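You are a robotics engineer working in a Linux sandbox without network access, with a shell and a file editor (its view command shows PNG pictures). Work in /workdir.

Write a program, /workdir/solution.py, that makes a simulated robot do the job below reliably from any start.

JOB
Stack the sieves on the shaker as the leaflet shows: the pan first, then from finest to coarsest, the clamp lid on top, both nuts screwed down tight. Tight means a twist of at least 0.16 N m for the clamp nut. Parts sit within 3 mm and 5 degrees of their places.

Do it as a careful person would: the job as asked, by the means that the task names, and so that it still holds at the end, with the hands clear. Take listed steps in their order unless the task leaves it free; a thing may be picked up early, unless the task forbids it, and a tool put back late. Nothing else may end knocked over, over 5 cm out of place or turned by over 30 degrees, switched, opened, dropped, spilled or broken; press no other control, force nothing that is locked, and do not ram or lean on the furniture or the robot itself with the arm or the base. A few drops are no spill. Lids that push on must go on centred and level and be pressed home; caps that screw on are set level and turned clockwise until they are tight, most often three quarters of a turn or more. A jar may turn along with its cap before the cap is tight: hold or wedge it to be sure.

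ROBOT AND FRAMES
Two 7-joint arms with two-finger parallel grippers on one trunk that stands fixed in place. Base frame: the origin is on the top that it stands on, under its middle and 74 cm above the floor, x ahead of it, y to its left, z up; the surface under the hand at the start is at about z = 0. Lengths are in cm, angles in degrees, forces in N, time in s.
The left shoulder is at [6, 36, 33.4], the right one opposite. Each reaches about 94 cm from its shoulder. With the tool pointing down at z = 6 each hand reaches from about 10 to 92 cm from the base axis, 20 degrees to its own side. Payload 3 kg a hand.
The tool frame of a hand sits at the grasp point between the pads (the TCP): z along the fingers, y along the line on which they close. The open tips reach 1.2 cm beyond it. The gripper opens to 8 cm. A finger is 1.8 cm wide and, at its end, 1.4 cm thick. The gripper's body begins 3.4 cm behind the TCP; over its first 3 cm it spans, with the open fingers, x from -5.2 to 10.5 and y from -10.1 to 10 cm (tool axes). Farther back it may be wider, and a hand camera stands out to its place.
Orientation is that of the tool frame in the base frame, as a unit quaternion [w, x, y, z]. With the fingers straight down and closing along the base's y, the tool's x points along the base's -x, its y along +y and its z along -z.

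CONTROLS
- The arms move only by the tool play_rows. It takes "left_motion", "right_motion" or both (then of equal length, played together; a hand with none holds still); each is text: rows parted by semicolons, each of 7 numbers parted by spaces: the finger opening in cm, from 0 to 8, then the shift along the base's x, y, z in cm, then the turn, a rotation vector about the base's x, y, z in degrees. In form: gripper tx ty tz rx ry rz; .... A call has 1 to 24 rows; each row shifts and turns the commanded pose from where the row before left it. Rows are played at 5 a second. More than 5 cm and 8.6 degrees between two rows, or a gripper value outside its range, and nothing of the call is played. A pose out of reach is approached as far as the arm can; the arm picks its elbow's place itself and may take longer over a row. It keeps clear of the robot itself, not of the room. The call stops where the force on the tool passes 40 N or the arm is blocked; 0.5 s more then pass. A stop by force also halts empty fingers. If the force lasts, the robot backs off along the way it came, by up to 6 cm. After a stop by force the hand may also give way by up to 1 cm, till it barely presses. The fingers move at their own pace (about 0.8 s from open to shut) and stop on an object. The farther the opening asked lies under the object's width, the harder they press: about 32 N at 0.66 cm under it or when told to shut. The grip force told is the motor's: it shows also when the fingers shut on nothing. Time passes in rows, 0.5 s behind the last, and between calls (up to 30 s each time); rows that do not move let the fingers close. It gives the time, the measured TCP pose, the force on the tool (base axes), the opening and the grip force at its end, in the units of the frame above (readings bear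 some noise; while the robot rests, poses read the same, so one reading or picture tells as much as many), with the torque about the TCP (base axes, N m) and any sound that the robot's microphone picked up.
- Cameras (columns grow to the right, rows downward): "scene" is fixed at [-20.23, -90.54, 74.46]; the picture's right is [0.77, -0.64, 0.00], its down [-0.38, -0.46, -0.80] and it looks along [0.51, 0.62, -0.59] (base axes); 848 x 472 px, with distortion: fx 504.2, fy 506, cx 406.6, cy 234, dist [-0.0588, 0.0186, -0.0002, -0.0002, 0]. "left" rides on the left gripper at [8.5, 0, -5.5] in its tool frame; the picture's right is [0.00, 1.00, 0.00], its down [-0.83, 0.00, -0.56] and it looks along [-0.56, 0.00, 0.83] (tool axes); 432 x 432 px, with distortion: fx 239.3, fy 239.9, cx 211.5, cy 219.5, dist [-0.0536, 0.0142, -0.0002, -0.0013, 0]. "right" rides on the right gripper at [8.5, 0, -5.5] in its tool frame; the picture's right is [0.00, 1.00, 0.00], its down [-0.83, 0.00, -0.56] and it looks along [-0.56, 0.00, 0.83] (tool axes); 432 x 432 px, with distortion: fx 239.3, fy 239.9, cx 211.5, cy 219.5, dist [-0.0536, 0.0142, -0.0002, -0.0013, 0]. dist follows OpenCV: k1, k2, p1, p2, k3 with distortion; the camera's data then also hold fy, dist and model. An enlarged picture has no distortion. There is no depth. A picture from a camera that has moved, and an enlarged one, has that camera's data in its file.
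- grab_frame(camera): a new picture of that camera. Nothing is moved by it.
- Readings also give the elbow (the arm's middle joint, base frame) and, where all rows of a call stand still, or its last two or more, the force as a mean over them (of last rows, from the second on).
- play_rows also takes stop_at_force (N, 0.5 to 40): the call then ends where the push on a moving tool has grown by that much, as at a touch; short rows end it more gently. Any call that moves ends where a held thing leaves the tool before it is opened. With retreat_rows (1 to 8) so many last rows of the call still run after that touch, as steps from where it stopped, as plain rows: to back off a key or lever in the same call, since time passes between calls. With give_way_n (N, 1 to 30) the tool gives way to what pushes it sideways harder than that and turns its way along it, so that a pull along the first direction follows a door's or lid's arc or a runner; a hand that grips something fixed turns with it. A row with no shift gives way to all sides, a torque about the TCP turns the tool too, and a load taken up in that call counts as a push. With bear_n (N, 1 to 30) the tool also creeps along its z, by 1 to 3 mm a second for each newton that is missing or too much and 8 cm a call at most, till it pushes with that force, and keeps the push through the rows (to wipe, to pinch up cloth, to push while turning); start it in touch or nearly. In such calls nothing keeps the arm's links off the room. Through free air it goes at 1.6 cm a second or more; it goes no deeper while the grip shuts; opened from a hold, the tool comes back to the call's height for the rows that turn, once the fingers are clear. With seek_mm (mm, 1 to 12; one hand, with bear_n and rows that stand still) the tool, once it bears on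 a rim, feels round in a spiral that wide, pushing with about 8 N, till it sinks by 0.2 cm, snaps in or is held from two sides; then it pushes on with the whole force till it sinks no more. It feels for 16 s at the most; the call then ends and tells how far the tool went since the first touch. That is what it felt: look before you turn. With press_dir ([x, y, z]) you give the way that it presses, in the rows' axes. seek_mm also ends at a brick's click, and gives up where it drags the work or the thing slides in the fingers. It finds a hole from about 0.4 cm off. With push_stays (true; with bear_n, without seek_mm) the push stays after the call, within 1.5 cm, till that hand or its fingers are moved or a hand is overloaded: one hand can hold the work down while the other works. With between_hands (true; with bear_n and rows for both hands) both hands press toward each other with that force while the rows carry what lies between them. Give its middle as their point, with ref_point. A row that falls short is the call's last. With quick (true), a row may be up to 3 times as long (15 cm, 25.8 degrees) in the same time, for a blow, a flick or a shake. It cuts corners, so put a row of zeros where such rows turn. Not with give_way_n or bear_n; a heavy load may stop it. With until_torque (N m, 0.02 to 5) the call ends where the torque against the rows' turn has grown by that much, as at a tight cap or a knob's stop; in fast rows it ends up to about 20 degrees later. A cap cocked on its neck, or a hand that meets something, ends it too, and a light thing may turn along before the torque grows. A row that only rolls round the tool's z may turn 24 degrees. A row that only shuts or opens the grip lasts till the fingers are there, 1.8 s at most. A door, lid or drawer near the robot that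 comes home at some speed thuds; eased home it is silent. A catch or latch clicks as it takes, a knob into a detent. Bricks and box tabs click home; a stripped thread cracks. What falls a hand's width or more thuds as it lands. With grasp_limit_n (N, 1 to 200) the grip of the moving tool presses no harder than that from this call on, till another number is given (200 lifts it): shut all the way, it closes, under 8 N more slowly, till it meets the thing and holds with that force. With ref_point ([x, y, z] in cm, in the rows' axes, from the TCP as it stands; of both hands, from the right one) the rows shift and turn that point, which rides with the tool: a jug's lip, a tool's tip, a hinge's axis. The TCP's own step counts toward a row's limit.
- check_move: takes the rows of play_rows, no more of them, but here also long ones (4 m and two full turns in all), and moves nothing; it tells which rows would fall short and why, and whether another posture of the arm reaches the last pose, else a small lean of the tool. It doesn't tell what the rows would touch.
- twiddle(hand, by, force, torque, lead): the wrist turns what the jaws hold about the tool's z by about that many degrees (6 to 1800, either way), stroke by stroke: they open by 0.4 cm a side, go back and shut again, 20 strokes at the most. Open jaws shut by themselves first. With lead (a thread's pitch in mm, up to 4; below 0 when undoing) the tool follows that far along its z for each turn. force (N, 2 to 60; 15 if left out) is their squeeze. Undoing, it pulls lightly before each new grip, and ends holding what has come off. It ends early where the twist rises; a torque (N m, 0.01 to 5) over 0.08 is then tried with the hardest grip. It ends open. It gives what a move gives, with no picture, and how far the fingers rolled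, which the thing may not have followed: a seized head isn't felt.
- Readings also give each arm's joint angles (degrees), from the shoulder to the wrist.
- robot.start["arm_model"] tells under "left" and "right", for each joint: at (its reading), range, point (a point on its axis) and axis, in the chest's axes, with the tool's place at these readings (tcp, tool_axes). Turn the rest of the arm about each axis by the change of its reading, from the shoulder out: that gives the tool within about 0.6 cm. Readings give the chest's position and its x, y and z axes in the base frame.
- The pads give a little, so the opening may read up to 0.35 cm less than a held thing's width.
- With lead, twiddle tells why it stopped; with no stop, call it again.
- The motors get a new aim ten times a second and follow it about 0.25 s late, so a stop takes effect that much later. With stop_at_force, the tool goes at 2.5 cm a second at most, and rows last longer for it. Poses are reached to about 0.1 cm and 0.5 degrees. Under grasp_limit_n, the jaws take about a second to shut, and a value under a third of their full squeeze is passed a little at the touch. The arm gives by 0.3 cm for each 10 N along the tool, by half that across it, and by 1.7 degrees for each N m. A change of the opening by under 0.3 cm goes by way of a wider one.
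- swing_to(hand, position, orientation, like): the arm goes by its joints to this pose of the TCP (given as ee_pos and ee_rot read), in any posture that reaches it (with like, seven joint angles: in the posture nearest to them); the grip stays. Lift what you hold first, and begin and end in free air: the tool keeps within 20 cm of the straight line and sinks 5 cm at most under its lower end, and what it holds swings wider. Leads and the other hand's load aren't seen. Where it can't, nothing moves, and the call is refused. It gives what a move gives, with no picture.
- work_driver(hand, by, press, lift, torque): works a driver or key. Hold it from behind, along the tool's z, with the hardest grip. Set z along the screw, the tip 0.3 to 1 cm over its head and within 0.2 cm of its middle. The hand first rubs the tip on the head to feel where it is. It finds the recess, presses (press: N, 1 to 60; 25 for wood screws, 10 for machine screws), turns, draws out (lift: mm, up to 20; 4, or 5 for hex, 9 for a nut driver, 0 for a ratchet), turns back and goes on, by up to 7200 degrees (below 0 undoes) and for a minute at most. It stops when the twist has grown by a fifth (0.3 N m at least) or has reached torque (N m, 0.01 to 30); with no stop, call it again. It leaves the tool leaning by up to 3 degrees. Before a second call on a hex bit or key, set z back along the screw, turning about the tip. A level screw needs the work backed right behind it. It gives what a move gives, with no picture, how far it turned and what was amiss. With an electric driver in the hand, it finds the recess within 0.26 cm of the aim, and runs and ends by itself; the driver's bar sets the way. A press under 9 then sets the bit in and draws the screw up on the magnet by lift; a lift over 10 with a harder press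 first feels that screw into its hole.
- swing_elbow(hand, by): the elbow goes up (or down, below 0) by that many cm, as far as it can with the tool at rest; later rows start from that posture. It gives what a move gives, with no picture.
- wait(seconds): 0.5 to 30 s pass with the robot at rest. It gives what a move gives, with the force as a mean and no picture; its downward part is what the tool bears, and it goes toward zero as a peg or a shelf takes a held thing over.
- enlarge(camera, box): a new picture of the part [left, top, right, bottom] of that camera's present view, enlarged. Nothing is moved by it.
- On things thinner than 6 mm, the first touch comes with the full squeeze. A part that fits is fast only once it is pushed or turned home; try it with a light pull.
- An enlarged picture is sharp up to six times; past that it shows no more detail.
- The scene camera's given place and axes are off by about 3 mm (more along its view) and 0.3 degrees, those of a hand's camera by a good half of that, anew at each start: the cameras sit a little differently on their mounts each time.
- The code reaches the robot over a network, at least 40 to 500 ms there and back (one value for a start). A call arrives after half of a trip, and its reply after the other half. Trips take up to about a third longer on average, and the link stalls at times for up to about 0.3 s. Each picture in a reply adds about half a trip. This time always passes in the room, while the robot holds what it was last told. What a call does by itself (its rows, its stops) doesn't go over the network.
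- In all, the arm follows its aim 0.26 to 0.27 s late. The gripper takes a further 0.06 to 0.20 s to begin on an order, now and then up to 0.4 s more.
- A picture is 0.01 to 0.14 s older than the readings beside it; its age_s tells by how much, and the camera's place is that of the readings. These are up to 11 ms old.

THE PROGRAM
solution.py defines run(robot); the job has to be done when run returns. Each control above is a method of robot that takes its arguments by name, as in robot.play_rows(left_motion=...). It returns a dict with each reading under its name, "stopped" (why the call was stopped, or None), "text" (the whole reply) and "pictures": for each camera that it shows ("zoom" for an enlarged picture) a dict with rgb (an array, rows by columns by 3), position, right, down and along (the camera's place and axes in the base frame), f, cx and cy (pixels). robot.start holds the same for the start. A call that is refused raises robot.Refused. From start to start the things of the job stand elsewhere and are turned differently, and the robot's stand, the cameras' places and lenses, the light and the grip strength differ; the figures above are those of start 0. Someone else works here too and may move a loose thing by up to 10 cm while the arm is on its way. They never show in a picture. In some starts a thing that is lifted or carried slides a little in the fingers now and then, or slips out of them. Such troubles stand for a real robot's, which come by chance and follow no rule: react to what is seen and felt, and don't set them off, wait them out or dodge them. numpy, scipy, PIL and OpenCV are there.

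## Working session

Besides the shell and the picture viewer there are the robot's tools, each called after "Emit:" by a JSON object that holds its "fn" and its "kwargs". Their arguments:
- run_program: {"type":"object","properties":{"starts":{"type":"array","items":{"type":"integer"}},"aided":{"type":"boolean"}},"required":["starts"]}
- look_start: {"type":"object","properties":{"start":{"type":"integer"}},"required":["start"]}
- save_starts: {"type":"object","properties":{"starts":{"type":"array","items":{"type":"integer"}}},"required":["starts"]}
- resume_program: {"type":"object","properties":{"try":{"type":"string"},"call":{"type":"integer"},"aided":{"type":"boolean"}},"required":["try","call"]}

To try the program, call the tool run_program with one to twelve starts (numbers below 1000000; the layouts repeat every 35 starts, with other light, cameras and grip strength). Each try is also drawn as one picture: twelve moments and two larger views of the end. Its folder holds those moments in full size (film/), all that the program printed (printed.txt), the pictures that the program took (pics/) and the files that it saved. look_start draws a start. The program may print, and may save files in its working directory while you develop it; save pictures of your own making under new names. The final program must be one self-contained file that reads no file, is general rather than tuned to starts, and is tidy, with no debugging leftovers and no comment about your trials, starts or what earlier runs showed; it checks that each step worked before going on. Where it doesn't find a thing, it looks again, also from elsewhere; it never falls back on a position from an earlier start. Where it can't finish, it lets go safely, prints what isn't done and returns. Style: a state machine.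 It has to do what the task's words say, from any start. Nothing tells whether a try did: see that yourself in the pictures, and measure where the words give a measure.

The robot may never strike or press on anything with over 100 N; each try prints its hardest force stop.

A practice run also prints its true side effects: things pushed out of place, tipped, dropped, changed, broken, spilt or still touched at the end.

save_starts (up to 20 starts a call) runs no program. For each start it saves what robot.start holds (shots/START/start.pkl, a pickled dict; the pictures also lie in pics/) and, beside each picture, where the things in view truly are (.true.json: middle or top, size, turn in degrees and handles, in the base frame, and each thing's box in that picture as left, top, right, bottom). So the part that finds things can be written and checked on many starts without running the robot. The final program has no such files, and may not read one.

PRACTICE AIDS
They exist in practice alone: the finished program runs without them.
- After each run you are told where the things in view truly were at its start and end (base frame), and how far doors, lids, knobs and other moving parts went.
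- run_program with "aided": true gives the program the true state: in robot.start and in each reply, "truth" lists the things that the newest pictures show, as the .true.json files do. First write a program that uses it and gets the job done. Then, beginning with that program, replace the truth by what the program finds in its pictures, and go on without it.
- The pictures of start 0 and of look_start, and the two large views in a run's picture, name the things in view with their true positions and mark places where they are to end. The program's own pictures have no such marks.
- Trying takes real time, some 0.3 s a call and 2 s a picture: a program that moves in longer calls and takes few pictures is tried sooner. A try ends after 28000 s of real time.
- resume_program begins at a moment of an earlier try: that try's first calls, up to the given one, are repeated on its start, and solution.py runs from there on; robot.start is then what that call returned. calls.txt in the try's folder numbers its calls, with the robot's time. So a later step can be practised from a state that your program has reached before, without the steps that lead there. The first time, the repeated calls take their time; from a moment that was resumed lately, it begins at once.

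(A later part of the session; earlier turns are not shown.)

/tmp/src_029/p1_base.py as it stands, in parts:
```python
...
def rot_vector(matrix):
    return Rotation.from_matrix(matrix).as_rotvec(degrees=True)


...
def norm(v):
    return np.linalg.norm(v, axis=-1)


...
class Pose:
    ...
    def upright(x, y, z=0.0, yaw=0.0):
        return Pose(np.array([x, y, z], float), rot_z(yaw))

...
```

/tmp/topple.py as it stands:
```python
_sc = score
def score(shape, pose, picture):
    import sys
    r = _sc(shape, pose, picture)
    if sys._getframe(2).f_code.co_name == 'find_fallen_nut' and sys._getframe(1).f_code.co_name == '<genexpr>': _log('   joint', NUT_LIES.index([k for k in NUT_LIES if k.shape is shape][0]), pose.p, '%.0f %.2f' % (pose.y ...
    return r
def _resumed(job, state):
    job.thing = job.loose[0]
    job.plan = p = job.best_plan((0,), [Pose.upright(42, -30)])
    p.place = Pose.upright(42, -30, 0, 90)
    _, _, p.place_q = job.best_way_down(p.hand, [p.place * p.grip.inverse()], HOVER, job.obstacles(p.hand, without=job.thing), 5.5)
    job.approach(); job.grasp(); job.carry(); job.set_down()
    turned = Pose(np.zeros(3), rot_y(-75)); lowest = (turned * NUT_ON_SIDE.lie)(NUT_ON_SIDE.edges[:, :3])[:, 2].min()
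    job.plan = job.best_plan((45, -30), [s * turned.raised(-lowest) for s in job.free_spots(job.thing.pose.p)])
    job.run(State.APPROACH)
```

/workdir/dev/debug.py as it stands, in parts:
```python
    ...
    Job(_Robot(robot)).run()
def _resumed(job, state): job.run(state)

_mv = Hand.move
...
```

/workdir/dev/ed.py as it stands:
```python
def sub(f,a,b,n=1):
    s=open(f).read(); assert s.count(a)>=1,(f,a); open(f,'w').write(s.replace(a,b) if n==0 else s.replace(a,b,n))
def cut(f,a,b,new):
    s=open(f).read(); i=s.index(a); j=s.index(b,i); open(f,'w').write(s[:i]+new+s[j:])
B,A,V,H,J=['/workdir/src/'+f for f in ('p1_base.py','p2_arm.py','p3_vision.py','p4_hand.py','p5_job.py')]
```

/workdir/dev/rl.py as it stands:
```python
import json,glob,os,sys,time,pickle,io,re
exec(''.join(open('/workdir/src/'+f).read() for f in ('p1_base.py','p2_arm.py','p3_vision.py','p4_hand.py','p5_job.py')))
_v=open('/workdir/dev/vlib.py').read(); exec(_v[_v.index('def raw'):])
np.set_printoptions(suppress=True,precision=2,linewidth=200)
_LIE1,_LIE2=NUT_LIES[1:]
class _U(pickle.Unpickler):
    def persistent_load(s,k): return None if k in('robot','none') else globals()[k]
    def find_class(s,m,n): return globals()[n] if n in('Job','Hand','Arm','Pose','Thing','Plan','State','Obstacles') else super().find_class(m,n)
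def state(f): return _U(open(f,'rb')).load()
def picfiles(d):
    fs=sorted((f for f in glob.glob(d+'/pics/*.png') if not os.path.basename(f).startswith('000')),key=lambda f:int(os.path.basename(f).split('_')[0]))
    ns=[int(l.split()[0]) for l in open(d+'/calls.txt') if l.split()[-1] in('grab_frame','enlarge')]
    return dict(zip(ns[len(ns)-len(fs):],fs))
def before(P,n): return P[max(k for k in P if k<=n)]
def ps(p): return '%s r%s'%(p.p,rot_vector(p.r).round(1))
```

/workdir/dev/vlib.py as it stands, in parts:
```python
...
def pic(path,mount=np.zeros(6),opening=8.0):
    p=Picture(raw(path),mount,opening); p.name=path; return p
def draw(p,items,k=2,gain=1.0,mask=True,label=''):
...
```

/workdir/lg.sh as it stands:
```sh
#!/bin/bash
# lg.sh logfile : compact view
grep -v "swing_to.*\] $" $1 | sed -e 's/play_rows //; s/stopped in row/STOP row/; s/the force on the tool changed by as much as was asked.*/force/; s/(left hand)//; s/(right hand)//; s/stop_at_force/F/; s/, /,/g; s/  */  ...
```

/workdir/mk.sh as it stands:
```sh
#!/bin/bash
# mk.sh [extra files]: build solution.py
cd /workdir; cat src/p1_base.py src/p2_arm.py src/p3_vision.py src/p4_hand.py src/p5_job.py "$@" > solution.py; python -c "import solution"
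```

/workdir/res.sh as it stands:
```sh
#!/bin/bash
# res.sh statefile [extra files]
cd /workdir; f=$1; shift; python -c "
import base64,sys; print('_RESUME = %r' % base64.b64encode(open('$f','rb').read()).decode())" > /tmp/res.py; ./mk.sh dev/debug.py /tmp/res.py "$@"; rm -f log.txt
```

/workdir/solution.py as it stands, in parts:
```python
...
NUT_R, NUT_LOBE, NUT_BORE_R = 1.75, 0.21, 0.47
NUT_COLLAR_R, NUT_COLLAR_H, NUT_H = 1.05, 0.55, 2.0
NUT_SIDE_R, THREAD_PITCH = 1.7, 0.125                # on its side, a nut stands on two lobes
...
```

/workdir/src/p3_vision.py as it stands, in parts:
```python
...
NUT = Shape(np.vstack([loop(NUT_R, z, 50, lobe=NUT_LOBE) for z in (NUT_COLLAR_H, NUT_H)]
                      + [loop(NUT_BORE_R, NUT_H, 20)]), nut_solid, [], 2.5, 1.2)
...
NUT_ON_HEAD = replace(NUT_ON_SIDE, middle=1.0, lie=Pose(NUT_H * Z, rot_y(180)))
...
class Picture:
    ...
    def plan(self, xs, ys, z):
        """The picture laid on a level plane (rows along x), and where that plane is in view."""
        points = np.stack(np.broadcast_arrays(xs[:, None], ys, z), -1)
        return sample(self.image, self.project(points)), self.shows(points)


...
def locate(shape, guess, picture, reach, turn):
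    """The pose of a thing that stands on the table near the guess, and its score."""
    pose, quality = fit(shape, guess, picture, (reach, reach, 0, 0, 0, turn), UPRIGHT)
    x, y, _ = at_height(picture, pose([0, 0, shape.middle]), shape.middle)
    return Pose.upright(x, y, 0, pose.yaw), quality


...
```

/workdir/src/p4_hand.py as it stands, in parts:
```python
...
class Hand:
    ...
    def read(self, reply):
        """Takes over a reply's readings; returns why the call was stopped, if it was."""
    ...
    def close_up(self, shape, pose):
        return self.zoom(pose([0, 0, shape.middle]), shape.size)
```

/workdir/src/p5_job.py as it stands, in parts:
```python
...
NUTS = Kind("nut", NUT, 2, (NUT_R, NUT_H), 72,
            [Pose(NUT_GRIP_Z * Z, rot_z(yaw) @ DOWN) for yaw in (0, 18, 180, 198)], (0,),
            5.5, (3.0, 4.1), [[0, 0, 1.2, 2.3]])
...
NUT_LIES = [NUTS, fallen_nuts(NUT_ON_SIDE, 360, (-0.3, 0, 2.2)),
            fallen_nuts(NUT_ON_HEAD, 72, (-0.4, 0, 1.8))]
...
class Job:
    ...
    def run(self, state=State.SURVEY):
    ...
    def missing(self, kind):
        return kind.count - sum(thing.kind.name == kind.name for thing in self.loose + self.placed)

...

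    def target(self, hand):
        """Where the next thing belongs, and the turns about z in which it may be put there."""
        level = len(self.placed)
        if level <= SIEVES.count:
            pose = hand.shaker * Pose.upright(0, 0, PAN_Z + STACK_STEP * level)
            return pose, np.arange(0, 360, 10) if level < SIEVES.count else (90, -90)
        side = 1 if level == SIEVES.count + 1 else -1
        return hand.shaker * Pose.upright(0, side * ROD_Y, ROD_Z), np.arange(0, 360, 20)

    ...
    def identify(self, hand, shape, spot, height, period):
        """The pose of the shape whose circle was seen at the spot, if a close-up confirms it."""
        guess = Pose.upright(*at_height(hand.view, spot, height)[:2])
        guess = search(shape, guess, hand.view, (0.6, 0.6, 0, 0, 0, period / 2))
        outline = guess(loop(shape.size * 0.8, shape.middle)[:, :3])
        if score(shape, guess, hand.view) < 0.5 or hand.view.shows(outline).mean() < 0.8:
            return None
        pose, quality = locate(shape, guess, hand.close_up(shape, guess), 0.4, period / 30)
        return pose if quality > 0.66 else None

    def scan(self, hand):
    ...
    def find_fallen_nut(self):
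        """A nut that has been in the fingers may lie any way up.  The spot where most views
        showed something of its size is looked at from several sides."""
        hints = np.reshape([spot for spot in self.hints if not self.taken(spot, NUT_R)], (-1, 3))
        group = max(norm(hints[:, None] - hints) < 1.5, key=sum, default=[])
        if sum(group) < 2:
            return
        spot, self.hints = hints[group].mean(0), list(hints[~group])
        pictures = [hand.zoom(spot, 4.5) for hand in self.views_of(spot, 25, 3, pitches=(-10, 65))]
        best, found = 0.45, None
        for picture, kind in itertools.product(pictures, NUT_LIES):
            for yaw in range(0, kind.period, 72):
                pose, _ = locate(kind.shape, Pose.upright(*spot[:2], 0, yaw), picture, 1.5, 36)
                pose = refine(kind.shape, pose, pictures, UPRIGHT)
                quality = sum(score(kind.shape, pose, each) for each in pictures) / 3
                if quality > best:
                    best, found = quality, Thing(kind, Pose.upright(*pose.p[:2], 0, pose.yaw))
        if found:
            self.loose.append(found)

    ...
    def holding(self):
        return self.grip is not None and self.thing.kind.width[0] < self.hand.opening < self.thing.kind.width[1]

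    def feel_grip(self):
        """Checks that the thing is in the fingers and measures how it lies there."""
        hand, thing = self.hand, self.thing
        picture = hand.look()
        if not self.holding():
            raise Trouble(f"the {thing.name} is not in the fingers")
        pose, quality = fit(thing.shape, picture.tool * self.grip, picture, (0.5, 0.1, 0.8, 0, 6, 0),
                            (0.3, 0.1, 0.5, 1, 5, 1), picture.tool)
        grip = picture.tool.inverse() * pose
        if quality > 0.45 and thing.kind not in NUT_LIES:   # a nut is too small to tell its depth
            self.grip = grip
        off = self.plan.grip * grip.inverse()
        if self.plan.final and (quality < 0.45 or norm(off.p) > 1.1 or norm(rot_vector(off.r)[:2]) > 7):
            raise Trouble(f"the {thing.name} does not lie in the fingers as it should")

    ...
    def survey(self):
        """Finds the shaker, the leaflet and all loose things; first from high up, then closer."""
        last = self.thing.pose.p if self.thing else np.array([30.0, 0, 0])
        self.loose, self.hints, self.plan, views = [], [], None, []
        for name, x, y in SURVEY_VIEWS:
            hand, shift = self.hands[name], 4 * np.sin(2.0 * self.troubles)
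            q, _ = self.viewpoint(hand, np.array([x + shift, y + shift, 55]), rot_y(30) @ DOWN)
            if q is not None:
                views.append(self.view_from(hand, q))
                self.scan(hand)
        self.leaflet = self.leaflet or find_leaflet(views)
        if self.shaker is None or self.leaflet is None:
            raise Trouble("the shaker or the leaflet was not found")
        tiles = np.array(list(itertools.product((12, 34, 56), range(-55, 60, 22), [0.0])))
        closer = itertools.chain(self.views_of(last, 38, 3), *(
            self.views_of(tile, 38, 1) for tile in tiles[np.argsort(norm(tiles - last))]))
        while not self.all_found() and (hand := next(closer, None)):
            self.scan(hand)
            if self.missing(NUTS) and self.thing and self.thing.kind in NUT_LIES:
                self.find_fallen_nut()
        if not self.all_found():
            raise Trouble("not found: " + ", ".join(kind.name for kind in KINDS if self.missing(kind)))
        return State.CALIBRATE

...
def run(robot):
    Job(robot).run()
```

```bash
cd /workdir && ./lg.sh runs/039_start28/log.txt 200 | awk '/joint/{s+=$NF; n++; if(n%3==0){ if(s/3>0.35) print $0, "mean", s/3; s=0}; next}{print}' | grep -v "^ #\|^ grip\|^ pick\|^CAL\|^INSP\|pitches" | cut -c1-190 | head -75
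```

```text
APPROACH begins after call 683
 fit aim NUT_ON_SIDE [ 33.34 -35.41 -0.14] moved [-0.14 -0.07 -0.14] tilt 0.1 yaw -180 q 0.56
GRASP begins after call 692
 fit aim NUT_ON_SIDE [ 33.31 -35.38 -0.09] moved [-0.12 0.03 -0.09] tilt 0.0 yaw 180 q 0.56
 fit feel_grip NUT_ON_SIDE [ 33.45 -35.38 0.01] moved [ 0.03 0.01 -0. ] tilt 2.4 yaw 180 q 0.60
 fit feel_grip NUT_ON_SIDE [ 33.44 -35.46 9.01] moved [-0.04 0.01 -0.04] tilt 2.4 yaw 179 q 0.82
CARRY begins after call 703
 fit feel_grip NUT_ON_SIDE [ 41.98 -30.03 9.01] moved [ 0.02 0.04 -0.03] tilt 1.8 yaw 90 q 0.81
SET_DOWN begins after call 706
APPROACH begins after call 711
 fit aim NUT_ON_SIDE [ 42.1 -30. -0.13] moved [ 0.1 0. -0.13] tilt 0.0 yaw 90 q 0.63
GRASP begins after call 722
 fit aim NUT_ON_SIDE [ 42.11 -29.91 0.01] moved [ 0.01 -0.05 0.01] tilt 0.2 yaw 90 q 0.67
 fit feel_grip NUT_ON_SIDE [ 42.01 -29.88 -0.02] moved [-0.05 0.07 -0.04] tilt 4.6 yaw 90 q 0.76
 fit feel_grip NUT_ON_SIDE [ 42.18 -29.65 8.92] moved [-0.06 0.09 -0.03] tilt 3.7 yaw 90 q 0.77
CARRY begins after call 733
 fit feel_grip NUT_ON_SIDE [ 40.04 -31.97 9.8 ] moved [ 0.02 -0.05 0.04] tilt 70.3 yaw -180 q 0.73
SET_DOWN begins after call 739
SURVEY begins after call 744
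 fit identify NUT [ 41.24 -31.89 -0.08] moved [ 0.02 0.25 -0.08] tilt 0.1 yaw -1 q 0.78
 shaker [29.92 10.02 0. ] r[ 0. 0. -0.2] leaflet [49.8 6.1 0. ] r[ 0. 0. -1.] [('nut',array([ 41.24,-31.83, 0. ]))]
CHOOSE begins after call 766
 plan nut right grip [0. 0. 1.9] pick [ 41.24 -31.83 0. ] r[ -0. -0. -144.5] [109. 17. -92. 162. 43. 25. 103.] place [30.04 1.2 23.92] r[ 0. 0. 79.9] [ 56. -15. 1. 142. 0. 53. -41.] 1.0s
APPROACH begins after call 766
 fit aim NUT [ 41.4 -31.96 -0.43] moved [ 0.15 -0.13 -0.43] tilt 0.0 yaw -144 q 0.72
GRASP begins after call 772
 fit aim NUT [ 41.35 -32.01 -0.47] moved [-0.19 -0.25 -0.47] tilt 0.1 yaw -144 q 0.65
 fit feel_grip NUT [ 41.6 -31.96 -0.28] moved [ 0. -0.26 -0.26] tilt 1.2 yaw -144 q 0.55
 fit feel_grip NUT [ 41.54 -32.08 8.71] moved [-0.05 -0.34 -0.32] tilt 0.8 yaw -144 q 0.63
CARRY begins after call 782
 !! carry Trouble('the nut is not in the fingers')
RECOVER begins after call 789
REVIEW begins after call 792
 fit see_nut NUT [30.04 1.2 22.65] moved [ 0. -0. -0.09] tilt 0.0 yaw 2 q 0.05
 fit see_nut NUT [29.99 1.16 21.62] moved [-0.05 -0.04 -1.12] tilt 0.1 yaw -25 q 0.21
 fit see_nut NUT [30.04 1.2 22.73] moved [-0. 0. -0.01] tilt 0.0 yaw -0 q 0.12
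SURVEY begins after call 805
 fit identify NUT [20.73 -0.26 -0. ] moved [-0. 0. -0.] tilt 0.0 yaw 19 q 0.38
 fit identify NUT [20.89 17.6 -0.01] moved [ 0.01 0.08 -0.01] tilt 0.0 yaw -27 q 0.42
 refused swing_to [ 46. -16.8 73.3] [ 44. 13. -10. 69. 78. 84. 19.] it found no way there; nothing moved
 joint 1 [ 33.17 -56.54 0.02] 5 0.59 mean 0.4
 joint 1 [ 31.31 -57.16 -0.01] 158 0.49 mean 0.423333
 joint 2 [ 31.01 -55.4 -0.01] 4 0.01 mean 0.386667
 joint 1 [ 42.32 -56.21 0. ] -16 0.61 mean 0.476667
 joint 1 [ 29.63 -56.13 0. ] 163 0.47 mean 0.383333
 joint 1 [ 60.96 -57.46 -0.06] -172 0.68 mean 0.463333
 refused swing_to [ 46.9 -16.8 73.1] [43. 14. -9. 67. 76. 84. 20.] it found no way there; nothing moved
 joint 1 [ 34.65 -56.9 0.01] -32 0.56 mean 0.393333
 !! survey Trouble('not found: nut')
 shaker [29.92 10.02 0. ] r[ 0. 0. -0.2] leaflet [49.8 6.1 0. ] r[ 0. 0. -1.] []
RECOVER begins after call 1115
SURVEY begins after call 1117
 fit identify NUT [16.74 -4.44 -0. ] moved [ 0.39 0.21 -0. ] tilt 0.0 yaw -14 q 0.45
 fit identify NUT [16.34 12.98 0.01] moved [0.02 0.03 0.01] tilt 0.0 yaw 1 q 0.34
 refused swing_to [30.9 -0.5 84.7] [ 38. -26. -3. 95. 64. 78. -47.] it found no way there; nothing moved
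 refused swing_to [63. 27.1 78.2] [ 27. 6. 0. 62. -58. 95. -13.] it found no way there; nothing moved
 refused swing_to [72.6 -1. 69.2] [ 41. 24. 0. 63. -86. 67. -19.] it found no way there; nothing moved
 joint 1 [ 56.08 -57.75 -0.02] -158 0.61 mean 0.373333
 joint 1 [ 28.18 -56.27 -0.08] -18 0.67 mean 0.396667
 joint 1 [ 6.99 -28.1 -0.02] -140 0.14 mean 0.436667
 joint 2 [ 5.93 -43.82 -0.04] -43 0.24 mean 0.403333
 joint 1 [ 13.74 -55.82 0. ] 123 0.44 mean 0.4
 joint 1 [ 13.88 -56.89 0.01] -47 0.67 mean 0.45
 refused swing_to [63.7 26.2 77.3] [ 22. 8. 7. 61. -58. 95. -19.] it found no way there; nothing moved
 refused swing_to [74.3 -0.3 67. ] [ 33. 26. 10. 61. -87. 68. -28.] it found no way there; nothing moved
 joint 1 [ 34.61 -55.64 -0.03] 128 0.57 mean 0.41
 !! survey Trouble('not found: nut')
 shaker [29.92 10.02 0. ] r[ 0. 0. -0.2] leaflet [49.8 6.1 0. ] r[ 0. 0. -1.] []
RECOVER begins after call 1526
SURVEY begins after call 1528
 fit identify NUT [20.23 -0.86 0.01] moved [0.27 0.09 0.01] tilt 0.0 yaw 9 q 0.47
 fit identify NUT [20.21 16.85 0.01] moved [0. 0.03 0.01] tilt 0.0 yaw -24 q 0.41
 joint 1 [ 32.78 -57.08 -0. ] -36 0.60 mean 0.436667
 joint 1 [ 45.66 -55.69 0.01] -172 0.60 mean 0.4
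```

```bash
cd /workdir && grep -n "^   #7[789]" runs/039_start28/log.txt | cut -c1-260 | head -24; cat > /tmp/t.py <<'EOF'
exec(open('dev/rl.py').read())
job,_,_=state('runs/039_start28/st_0766_choose.pkl')
P=picfiles('runs/039_start28')
ims=[]
for n,f in P.items():
    if 744<n<782 and 'zoom' in f:
        p=pic(f,job.hands['right'].mount)
        g=Pose.upright(41.3,-31.9,0,0)
        r=[locate(S,g,p,1.0,36) for S in (NUT,NUT_ON_HEAD)]
        print(n,[(a.p,round(a.yaw),round(float(b),2)) for a,b in r])
        ims+= [cv2.resize(draw(p,[(NUT_ON_HEAD,r[1][0])],k=1,gain=1.6),(300,300))]
cv2.imwrite('v.png',np.hstack(ims))
EOF
python /tmp/t.py
```

```text
107:   #772 1274s play_rows r {'stop_at_force': 8} p[41.57, -31.79, 5.39] F[0.6, 0.3, -0.3] T[0.03, 0.01, 0.03] w5.5 q[75, 22, -54, 157, 62, 20, 88] 
112:   #776 1278s play_rows r {'stop_at_force': 5} p[41.52, -31.79, 1.92] F[0.3, -0.4, 0.2] T[0.0, 0.01, 0.0] w5.5 q[66, 29, -43, 152, 76, 20, 77] 
114:   #777 1280s play_rows r  p[41.52, -31.78, 1.92] F[0.1, -0.3, 0.5] T[-0.01, 0.0, -0.02] w3.54 q[66, 29, -43, 152, 76, 20, 78] 
117:   #780 1284s play_rows r  p[41.51, -31.84, 10.98] F[0.6, -0.4, -0.7] T[-0.02, -0.02, -0.02] w3.54 q[108, 20, -90, 161, 47, 27, 100] 
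123:   #783 1287s swing_to r  p[42.02, -18.8, 11.14] F[0.1, -0.3, 0.7] T[0.03, 0.03, -0.03] w3.54 q[96, 11, -68, 151, 36, 34, 64] 
124:   #784 1289s swing_to r  p[41.38, -6.26, 17.54] F[-0.6, -0.3, -1.3] T[0.03, -0.02, 0.0] w3.54 q[87, 2, -49, 142, 24, 40, 29] 
125:   #785 1291s swing_to r  p[39.56, 3.35, 29.59] F[0.0, 0.4, -0.5] T[0.01, 0.02, 0.01] w3.53 q[67, -6, -20, 133, 12, 46, -6] 
126:   #786 1292s swing_to r  p[35.14, 9.11, 44.37] F[-0.1, 0.2, -0.5] T[0.03, -0.02, -0.03] w2.49 q[55, -15, 2, 124, 1, 53, -41] 
127:   #787 1294s swing_to r  p[30.07, 1.15, 28.83] F[0.0, -0.5, -0.1] T[-0.04, 0.01, 0.03] w2.49 q[57, -15, 0, 142, 0, 53, -41] 
130:   #791 1298s play_rows r  p[30.04, 1.17, 28.86] F[-0.4, -0.4, 0.1] T[0.01, 0.01, 0.01] w5.49 q[57, -15, 0, 142, 0, 53, -41] 
131:   #792 1299s play_rows r {'stop_at_force': 15} p[30.05, 1.18, 30.87] F[0.6, -0.2, -0.3] T[0.03, -0.02, -0.01] w5.49 q[57, -16, 0, 140, 0, 56, -41] 
134:   #793 1301s play_rows r  p[30.05, 1.19, 30.86] F[0.7, -0.4, -0.3] T[-0.01, 0.01, 0.03] w7.99 q[57, -16, 0, 140, 0, 56, -41] 
135:   #794 1303s swing_to r  p[27.96, -2.77, 47.42] F[-0.6, 0.7, 0.5] T[0.01, -0.01, 0.01] w7.99 q[56, -29, 1, 127, 0, 82, -6] 
137:   #798 1306s swing_to r  p[31.0, -3.22, 47.45] F[-0.5, -0.2, -0.7] T[-0.01, 0.03, 0.0] w7.99 q[50, -26, 2, 124, 1, 82, -50] 
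753 [(array([ 40.91, -31.23,   0.  ]), -1, 0.65), (array([ 40.91, -31.64,   0.  ]), -36, 0.87)]
771 [(array([ 41.54, -31.76,   0.  ]), 1, 0.71), (array([ 41.35, -32.02,   0.  ]), 36, 0.68)]
775 [(array([ 41.61, -31.68,   0.  ]), 0, 0.64), (array([ 41.3 , -32.08,   0.  ]), 36, 0.65)]
```

```bash
cd /workdir && grep -h -A4 "left the tool\|leaves the tool\|slipped\|has left" runs/0[12]*/log.txt | grep "^   #" | cut -c1-330 | head -20; grep -c . runs/029_start28/log.txt; grep -l "not in the fingers\|did not get through" runs/*/printed.txt | xargs grep -H "" | cut -c1-200 | head -40
```

```text
   #174 203s play_rows r  p[44.73, -39.25, 10.05] F[0.3, -0.1, 0.3] T[0.02, 0.03, 0.0] w0.0 q[-3, 3, -1, 158, 0, 19, -20] ['stopped in row 9 (right hand): the held thing left the tool; the commanded pose is now the measured one']
   #176 206s play_rows r  p[44.71, -39.23, 9.98] F[-1.7, 0.4, -0.5] T[0.01, -0.01, 0.0] w3.02 q[-3, 3, -1, 158, 0, 19, -20] 
   #177 208s play_rows r {'stop_at_force': 15} p[44.72, -39.31, 12.98] F[0.5, -1.1, -0.1] T[-0.02, 0.0, -0.01] w3.02 q[-4, -2, -1, 158, 0, 24, -20] 
   #404 628s play_rows l  p[11.36, -9.08, 8.83] F[0.1, -0.8, -0.7] T[0.03, -0.02, -0.01] w0.01 q[71, 21, 2, 131, 43, 57, 30] ['stopped in row 10 (left hand): the held thing left the tool; the commanded pose is now the measured one']
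   #250 333s play_rows r  p[29.58, -36.72, 11.06] F[-0.7, 0.1, -1.2] T[-0.02, 0.0, -0.01] w0.01 q[-1, -5, 5, 163, -10, 56, -8] ['stopped in row 9 (right hand): the held thing left the tool; the commanded pose is now the measured one']
   #252 336s play_rows r  p[29.57, -36.72, 11.04] F[-0.6, 0.2, -0.5] T[-0.01, 0.01, -0.01] w3.01 q[-1, -5, 5, 163, -10, 56, -8] 
   #253 338s play_rows r {'stop_at_force': 15} p[29.46, -36.87, 12.96] F[0.1, 0.3, 0.0] T[-0.01, -0.03, 0.0] w3.01 q[0, -9, 4, 163, -10, 60, -9] 
   #202 250s play_rows r  p[34.61, -9.34, 10.26] F[1.1, -0.3, 0.2] T[0.0, 0.0, -0.02] w0.0 q[48, 3, -5, 158, 1, 19, -32] ['stopped in row 9 (right hand): the held thing left the tool; the commanded pose is now the measured one']
   #204 253s play_rows r  p[34.59, -9.34, 10.24] F[-0.7, 0.0, 0.1] T[0.0, 0.01, -0.03] w3.01 q[48, 3, -5, 158, 1, 19, -32] 
   #205 255s play_rows r {'stop_at_force': 15} p[34.59, -9.4, 12.98] F[0.2, -0.4, -0.6] T[-0.01, -0.02, 0.04] w3.01 q[48, -2, -5, 158, -1, 24, -32] 
   #361 535s play_rows r  p[51.48, -22.75, 10.66] F[0.7, -0.1, 0.3] T[0.0, 0.02, -0.03] w0.0 q[15, 12, 1, 143, 0, 25, -134] ['stopped in row 9 (right hand): the held thing left the tool; the commanded pose is now the measured one']
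   #363 538s play_rows r  p[51.44, -22.74, 10.66] F[0.7, 0.5, 0.1] T[-0.02, 0.02, 0.01] w3.03 q[15, 12, 1, 143, 0, 25, -134] 
   #364 540s play_rows r {'stop_at_force': 15} p[51.41, -22.83, 12.96] F[0.1, 0.4, -1.0] T[0.0, -0.03, -0.02] w3.03 q[15, 8, 1, 143, 0, 29, -134] 
   #127 138s play_rows l  p[16.4, -3.37, 10.13] F[0.3, 0.0, 0.7] T[0.0, -0.02, 0.0] w0.0 q[62, 5, 13, 155, -3, 20, -57] ['stopped in row 10 (left hand): the held thing left the tool; the commanded pose is now the measured one']
   #129 141s play_rows l  p[16.4, -3.37, 10.12] F[0.0, -0.9, 0.7] T[-0.01, -0.02, 0.0] w3.02 q[62, 5, 13, 155, -3, 20, -58] 
   #130 143s play_rows l {'stop_at_force': 15} p[16.3, -3.44, 13.05] F[0.3, -0.6, 0.2] T[-0.03, -0.01, 0.01] w3.02 q[61, 0, 14, 155, 0, 25, -60] 
   #288 372s play_rows r  p[45.76, -19.43, 8.67] F[-0.2, 0.2, -0.1] T[0.0, 0.02, 0.01] w0.0 q[21, 11, 1, 150, 0, 20, -187] ['stops so far: 1, the hardest at 40 N', 'stopped in row 8 (right hand): the held thing left the tool; the commanded pose is now the measured one']
   #290 374s play_rows r  p[45.75, -19.43, 8.66] F[-0.4, 0.2, -0.5] T[-0.02, 0.0, 0.05] w2.99 q[21, 11, 1, 150, 0, 20, -187] ['stops so far: 1, the hardest at 40 N']
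   #291 377s play_rows r {'stop_at_force': 15} p[45.91, -19.49, 13.04] F[0.1, -0.3, 0.5] T[0.0, -0.03, -0.01] w2.99 q[21, 3, 2, 150, 0, 27, -187] ['stops so far: 1, the hardest at 40 N']
   #560 756s play_rows r  p[55.21, -32.06, 9.41] F[0.5, 0.4, 0.3] T[-0.01, 0.03, 0.01] w0.03 q[3, 16, 1, 138, -1, 25, -184] ['stops so far: 1, the hardest at 40 N', 'stopped in row 10 (right hand): the held thing left the tool; the commanded pose is now the measured one']
1122
runs/027_start0/printed.txt:GRASP: the right hand did not get through (stopped in row 9 (right hand): the held thing left the tool; the commanded pose is now the measured one)
runs/027_start0/printed.txt:GRASP: the sieve with wires 5.6 mm apart is not in the fingers
runs/027_start10/printed.txt:GRASP: the pan is not in the fingers
runs/027_start10/printed.txt:GRASP: the right hand did not get through (stopped in row 3 (right hand): the force on the tool changed by as much as was asked; the commanded pose now lies on the row's l
runs/027_start11/printed.txt:CARRY: the right arm finds no free way
runs/027_start11/printed.txt:CARRY: the right arm finds no free way
runs/027_start11/printed.txt:SET_DOWN: the right hand did not get through (stopped in row 4 (right hand): the force on the tool changed by as much as was asked; the commanded pose now lies on the row'
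runs/027_start11/printed.txt:SET_DOWN: the right hand did not get through (stopped in row 4 (right hand): the force on the tool changed by as much as was asked; the commanded pose now lies on the row'
runs/027_start11/printed.txt:GRASP: the sieve with wires 14.1 mm apart is not in the fingers
runs/027_start11/printed.txt:GRASP: the left hand did not get through (stopped in row 10 (left hand): the held thing left the tool; the commanded pose is now the measured one)
runs/027_start12/printed.txt:GRASP: the right hand did not get through (stopped in row 3 (right hand): the force on the tool changed by as much as was asked; the commanded pose now lies on the row's l
runs/027_start12/printed.txt:PLAN: neither arm can take the nut to its place
runs/027_start2/printed.txt:SEAT: the right hand did not get through (stopped in row 6 (right hand): the force on the tool changed by as much as was asked; the commanded pose now lies on the row's lin
runs/027_start2/printed.txt:GRASP: the right hand did not get through (stopped in row 9 (right hand): the held thing left the tool; the commanded pose is now the measured one)
runs/027_start2/printed.txt:SEAT: the sieve with wires 14.1 mm apart does not lie in the fingers as it should
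runs/027_start2/printed.txt:GRASP: the sieve with wires 14.1 mm apart does not lie in the fingers as it should
runs/027_start2/printed.txt:GRASP: the sieve with wires 14.1 mm apart does not lie in the fingers as it should
runs/027_start2/printed.txt:CARRY: the sieve with wires 14.1 mm apart does not lie in the fingers as it should
runs/027_start4/printed.txt:GRASP: the left hand did not get through (stopped in row 2 (left hand): the force on the tool passed its limit at 40 N (the readings are from after the stop); the commanded
runs/027_start4/printed.txt:SEAT: the left hand did not get through (stopped in row 7 (left hand): the force on the tool changed by as much as was asked; the commanded pose now lies on the row's line,
runs/027_start4/printed.txt:SET_DOWN: the left hand did not get through (stopped in row 4 (left hand): the force on the tool changed by as much as was asked; the commanded pose now lies on the row's l
runs/027_start5/printed.txt:GRASP: the right hand did not get through (stopped in row 3 (right hand): the force on the tool changed by as much as was asked; the commanded pose now lies on the row's li
runs/027_start5/printed.txt:GRASP: the right hand did not get through (stopped in row 9 (right hand): the held thing left the tool; the commanded pose is now the measured one)
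runs/027_start7/printed.txt:SEAT: the left hand did not get through (stopped in row 7 (left hand): the force on the tool changed by as much as was asked; the commanded pose now lies on the row's line,
runs/027_start7/printed.txt:SEAT: the left hand did not get through (stopped in row 8 (left hand): the force on the tool passed its limit at 40 N (the readings are from after the stop); the commanded 
runs/027_start7/printed.txt:SEAT: the left hand did not get through (stopped in row 8 (left hand): the force on the tool changed by as much as was asked; the commanded pose now lies on the row's line,
runs/027_start7/printed.txt:SET_DOWN: the left hand did not get through (stopped in row 5 (left hand): the force on the tool changed by as much as was asked; the commanded pose now lies on the row's l
runs/027_start7/printed.txt:SEAT: the left hand did not get through (stopped in row 7 (left hand): the force on the tool changed by as much as was asked; the commanded pose now lies on the row's line,
runs/027_start7/printed.txt:SEAT: the left hand did not get through (stopped in row 8 (left hand): the force on the tool changed by as much as was asked; the commanded pose now lies on the row's line,
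runs/027_start8/printed.txt:SEAT: the pan does not lie in the fingers as it should
runs/027_start8/printed.txt:GRASP: the right hand did not get through (stopped in row 2 (right hand): the force on the tool changed by as much as was asked; the commanded pose now lies on the row's li
runs/028_start11/printed.txt:GRASP: the pan is not where it was
runs/028_start11/printed.txt:INSPECT: the right arm finds no free way
runs/028_start11/printed.txt:GRASP: the right hand did not get through: the held thing left the tool
runs/028_start11/printed.txt:INSPECT: the right arm finds no free way
runs/028_start11/printed.txt:The stack is built and clamped.
runs/029_start14/printed.txt:GRASP: the left hand did not get through: the held thing left the tool
runs/029_start14/printed.txt:GRASP: the nut is not where it was
runs/029_start14/printed.txt:The stack is built and clamped.
runs/029_start17/printed.txt:GRASP: the sieve with wires 2.9 mm apart is not where it was
```

View /workdir/v.png

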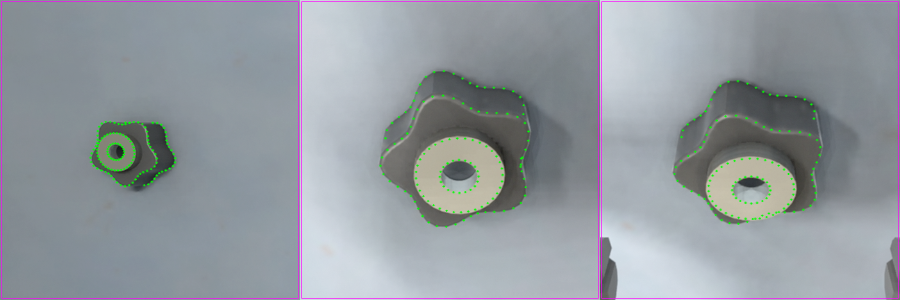

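```bash
cd /workdir && cat > /tmp/e.py <<'EOF'
exec(open('dev/ed.py').read())
sub(B,'1.05, 0.55, 2.0','1.1, 0.55, 2.0')
sub(J,'best, found = 0.45, None','best, found = 0.52, None')
sub(J,'''        pose, quality = locate(shape, guess, hand.close_up(shape, guess), 0.4, period / 30)
        return pose if quality > 0.66 else None
''','''        picture = hand.close_up(shape, guess)
        pose, quality = locate(shape, guess, picture, 0.4, period / 30)
        if shape is NUT and self.nut_handled():
            if locate(NUT_ON_HEAD, pose, picture, 1.0, 36)[1] > quality - 0.1:
                return None
        return pose if quality > 0.66 else None
''')
sub(J,'''            if self.missing(NUTS) and self.thing and self.thing.kind in NUT_LIES:
''','''            if self.missing(NUTS) and self.nut_handled():
''')
sub(J,'''    def target(self, hand):''','''    def nut_handled(self):
        return self.thing is not None and self.thing.kind in NUT_LIES

    def target(self, hand):''')
sub(J,'''        return self.grip is not None and self.thing.kind.width[0] < self.hand.opening < self.thing.kind.width[1]
''','''        return self.grip is not None and self.hand.opening > 0.12
''')
sub(J,'''        if self.plan.final and (quality < 0.45 or norm(off.p) > 1.1 or norm(rot_vector(off.r)[:2]) > 7):
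''','''        askew = norm(off.p) > 1.1 or norm(rot_vector(off.r)[:2]) > 7
        least, most = thing.kind.width
        if self.plan.final and (quality < 0.45 or askew or not least < hand.opening < most):
''')
sub(J,'''        if not self.holding():
            self.grip = None
            if hand.order < 3:''','''        if not self.holding() or (hand.pose * self.grip).p[2] < 0.3:
            self.grip = None
            if hand.order < 3:''')
EOF
python /tmp/e.py; python /tmp/t.py
python - <<'EOF'
s=open('/tmp/topple.py').read()
s=s[:s.index('def _resumed')]+'''def _resumed(job, state): job.run(state)
'''
open('/tmp/topple.py','w').write(s)
EOF
./res.sh runs/039_start28/st_0744_survey.pkl /tmp/topple.py
```

```text
753 [(array([ 40.91, -31.23,   0.  ]), -1, 0.65), (array([ 40.92, -31.6 ,   0.  ]), -37, 0.92)]
771 [(array([ 41.54, -31.76,   0.  ]), 1, 0.71), (array([ 41.36, -32.02,   0.  ]), 36, 0.83)]
775 [(array([ 41.61, -31.68,   0.  ]), 0, 0.64), (array([ 41.3 , -32.07,   0.  ]), 36, 0.81)]
```

Emit:
{"fn": "resume_program", "kwargs": {"try": "039_start28", "call": 744}}

```text
start 28: the program ran to its end; ended at 1718 s after 217 calls; force stops 0; side effects: none; picture: runs/040_start28/film.png
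truly, at the start (base frame, cm): sieve pan middle [18.4, -12.5, 1.9], turned 58.0 degrees; finest sieve middle [16.8, 49.1, 1.9], turned -88.0 degrees; fine sieve middle [37.4, -14.7, 1.9], turned -94.0 degrees; coarse sieve middle [26.8, 29.8, 1.9], turned 83.0 degrees; coarsest sieve middle [25.7, -41.7, 1.9], turned -175.0 degrees; clamp lid middle [43.1, 38.3, 2.1], turned 91.0 degrees; clamp nut middle [34.1, -29.1, 1.0], turned 136.0 degrees; clamp nut middle [43.4, 3.7, 1.0], turned 98.0 degrees; leaflet middle [59.4, 5.0, 13.3], turned -91.0 degrees
truly, at the end (base frame, cm): sieve pan middle [30.1, 9.9, 7.2], turned 92.0 degrees; finest sieve middle [30.0, 9.9, 10.2], turned -143.0 degrees; fine sieve middle [30.0, 10.0, 13.2], turned 61.0 degrees; coarse sieve middle [30.0, 10.1, 16.2], turned 12.0 degrees; coarsest sieve middle [30.0, 10.0, 19.2], turned -59.0 degrees; clamp lid middle [30.1, 10.0, 22.4], turned 90.0 degrees; clamp nut middle [30.2, 1.2, 23.4], turned 8.0 degrees; clamp nut middle [30.1, 19.0, 23.4], turned 70.0 degrees
The stack is built and clamped.
```

```bash
cd /workdir && ./lg.sh runs/040_start28/log.txt 200 | awk '/joint/{s+=$NF; n++; if(n%3==0){ if(s/3>0.35) print $0, "mean", s/3; s=0}; next}{print}' | grep -v "^ #\|^ grip\|^ pick\|^CAL\|^INSP\|pitches" | cut -c1-170 | head -60
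```

```text
SURVEY begins after call 744
 fit identify NUT [ 41.42 -31.68 -0.08] moved [ 0.09 0.32 -0.08] tilt 0.1 yaw -9 q 0.74
 fit identify NUT_ON_HEAD [ 41.43 -32.1 -0.06] moved [ 0.01 -0.47 -0.06] tilt 0.0 yaw -45 q 0.90
 fit identify NUT [ 41.55 -31.9 0. ] moved [0.03 0.12 0. ] tilt 0.0 yaw -9 q 0.65
 fit identify NUT_ON_HEAD [ 41.58 -31.96 -0.02] moved [ 0.03 -0.06 -0.02] tilt 0.1 yaw -45 q 0.87
 fit identify NUT [ 41.57 -31.93 0.02] moved [ 0.03 -0.01 0.02] tilt 0.1 yaw -8 q 0.79
 fit identify NUT_ON_HEAD [ 41.58 -31.84 0.13] moved [0.01 0.08 0.13] tilt 0.0 yaw 27 q 0.91
 fit identify NUT [ 41.6 -31.83 -0.02] moved [ 0.16 0.01 -0.02] tilt 0.0 yaw -9 q 0.66
 fit identify NUT_ON_HEAD [ 41.6 -31.84 0.14] moved [-0.02 -0.01 0.14] tilt 0.1 yaw -45 q 0.85
 joint 2 [ 41.56 -31.84 0.03] 27 0.86 mean 0.853333
 joint 0 [ 41.63 -31.87 -0.42] -9 0.63 mean 0.643333
 joint 2 [ 41.56 -31.84 0.03] 27 0.86 mean 0.853333
 joint 0 [ 41.75 -31.75 -0.24] -9 0.69 mean 0.486667
 joint 2 [ 41.56 -31.84 0.03] 27 0.86 mean 0.853333
 shaker [29.92 10.02 0. ] r[ 0. 0. -0.2] leaflet [49.8 6.1 0. ] r[ 0. 0. -1.] [('nut',array([ 41.56,-31.84, 0. ]))]
CHOOSE begins after call 785
 plan nut right grip [0.55 0. 1.76] pick [ 41.56 -31.84 0. ] r[ 0. 0. 171.1] [ 4. 10. -0. 143. 8. 57. -173.] place [ 40. -28. 1.63] r[ 0. 75. 0.] [ 13. 18. -4. 131. 8. 76
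APPROACH begins after call 785
 fit aim NUT_ON_HEAD [ 41.52 -31.84 -0.04] moved [-0.04 0. -0.04] tilt 0.1 yaw 171 q 0.84
GRASP begins after call 790
 fit aim NUT_ON_HEAD [ 41.49 -31.83 0.01] moved [-0.06 0.02 0.01] tilt 0.1 yaw 171 q 0.83
 fit feel_grip NUT_ON_HEAD [ 41.34 -31.77 0.07] moved [-0.15 0.05 0.05] tilt 0.7 yaw 171 q 0.77
 fit feel_grip NUT_ON_HEAD [ 41.36 -31.84 9.02] moved [-0.14 0.04 0.05] tilt 0.4 yaw 172 q 0.77
CARRY begins after call 802
 fit feel_grip NUT_ON_HEAD [ 40.08 -27.95 10.73] moved [ 0.05 -0.01 0.11] tilt 75.6 yaw 2 q 0.72
SET_DOWN begins after call 806
SURVEY begins after call 811
 fit identify NUT [ 41.39 -28.33 0. ] moved [ 0.22 -0.35 0. ] tilt 0.0 yaw -32 q 0.37
 fit identify NUT_ON_HEAD [ 41.43 -28.36 -0. ] moved [ 0.04 -0.02 -0. ] tilt 0.0 yaw -74 q 0.39
 fit identify NUT [ 41.44 -28.9 0. ] moved [-0.53 0.42 0. ] tilt 0.0 yaw 3 q 0.33
 fit identify NUT_ON_HEAD [ 41.44 -28.84 0.01] moved [-0. 0.06 0.01] tilt 0.0 yaw 5 q 0.37
 joint 1 [ 41.12 -28.01 -0.09] -0 0.51 mean 0.703333
 joint 1 [ 41.1 -28.01 -0.07] 180 0.38 mean 0.503333
 joint 1 [ 41.1 -28.01 -0.07] 180 0.39 mean 0.506667
 shaker [29.92 10.02 0. ] r[ 0. 0. -0.2] leaflet [49.8 6.1 0. ] r[ 0. 0. -1.] [('nut',array([ 41.12,-28.01, 0. ]))]
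CHOOSE begins after call 848
 plan nut right grip [0.84 0. 2.06] pick [ 41.12 -28.01 0. ] r[ 0. 0. -0.2] [114. 29. -77. 158. 137. 11. -92.] place [ 40. -28. 1.05] r[ 0. 75. 0.] [ 13. 19. -3. 130. 8. 
APPROACH begins after call 848
 fit aim NUT_ON_SIDE [ 41.19 -27.99 -0.15] moved [ 0.06 0.02 -0.15] tilt 0.0 yaw -0 q 0.67
GRASP begins after call 855
 fit aim NUT_ON_SIDE [ 41.06 -28. 0.01] moved [ 0.02 -0.01 0.01] tilt 0.1 yaw -0 q 0.80
 fit feel_grip NUT_ON_SIDE [ 41.12 -28.02 -0.01] moved [ 0.02 -0.03 0. ] tilt 0.3 yaw -0 q 0.87
 fit feel_grip NUT_ON_SIDE [ 41.2 -28. 9.19] moved [ 0. -0.03 0. ] tilt 0.2 yaw -1 q 0.70
CARRY begins after call 866
 fit feel_grip NUT_ON_SIDE [ 40.06 -27.93 10.12] moved [ 0.01 -0.03 0.06] tilt 71.9 yaw 0 q 0.96
SET_DOWN begins after call 873
SURVEY begins after call 878
 fit identify NUT [ 42.03 -28.13 -0.02] moved [ 0.05 0.13 -0.02] tilt 0.1 yaw -2 q 0.81
 fit identify NUT_ON_HEAD [ 41.96 -28.32 -0.02] moved [-0.07 -0.2 -0.02] tilt 0.0 yaw 34 q 0.52
 shaker [29.92 10.02 0. ] r[ 0. 0. -0.2] leaflet [49.8 6.1 0. ] r[ 0. 0. -1.] [('nut',array([ 42.03,-28.12, 0. ]))]
CHOOSE begins after call 899
 plan nut right grip [0. 0. 1.9] pick [ 42.03 -28.12 0. ] r[ 0. 0. 141.8] [ -21. -1. 34. 162. 2. 19. -149.] place [30.04 1.2 23.92] r[ 0. 0. 79.9] [ 56. -15. 1. 142. 0. 5
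APPROACH begins after call 899
 fit aim NUT [ 41.99 -28.08 -0.06] moved [-0.04 0.04 -0.06] tilt 0.1 yaw 141 q 0.67
GRASP begins after call 905
 fit aim NUT [ 41.99 -28.08 -0.04] moved [-0.03 0.01 -0.04] tilt 0.1 yaw 142 q 0.76
 fit feel_grip NUT [ 41.79 -28.14 -0.08] moved [-0.2 -0.09 -0.09] tilt 1.7 yaw 142 q 0.75
 fit feel_grip NUT [ 42.21 -28.33 9.04] moved [-0.02 -0.2 0.03] tilt 1.5 yaw 142 q 0.87
CARRY begins after call 917
```

```bash
cd /workdir && ./mk.sh dev/debug.py && rm -f log.txt && rm -rf /tmp/src_041 && cp -r src /tmp/src_041
```

```text
(no output)
```

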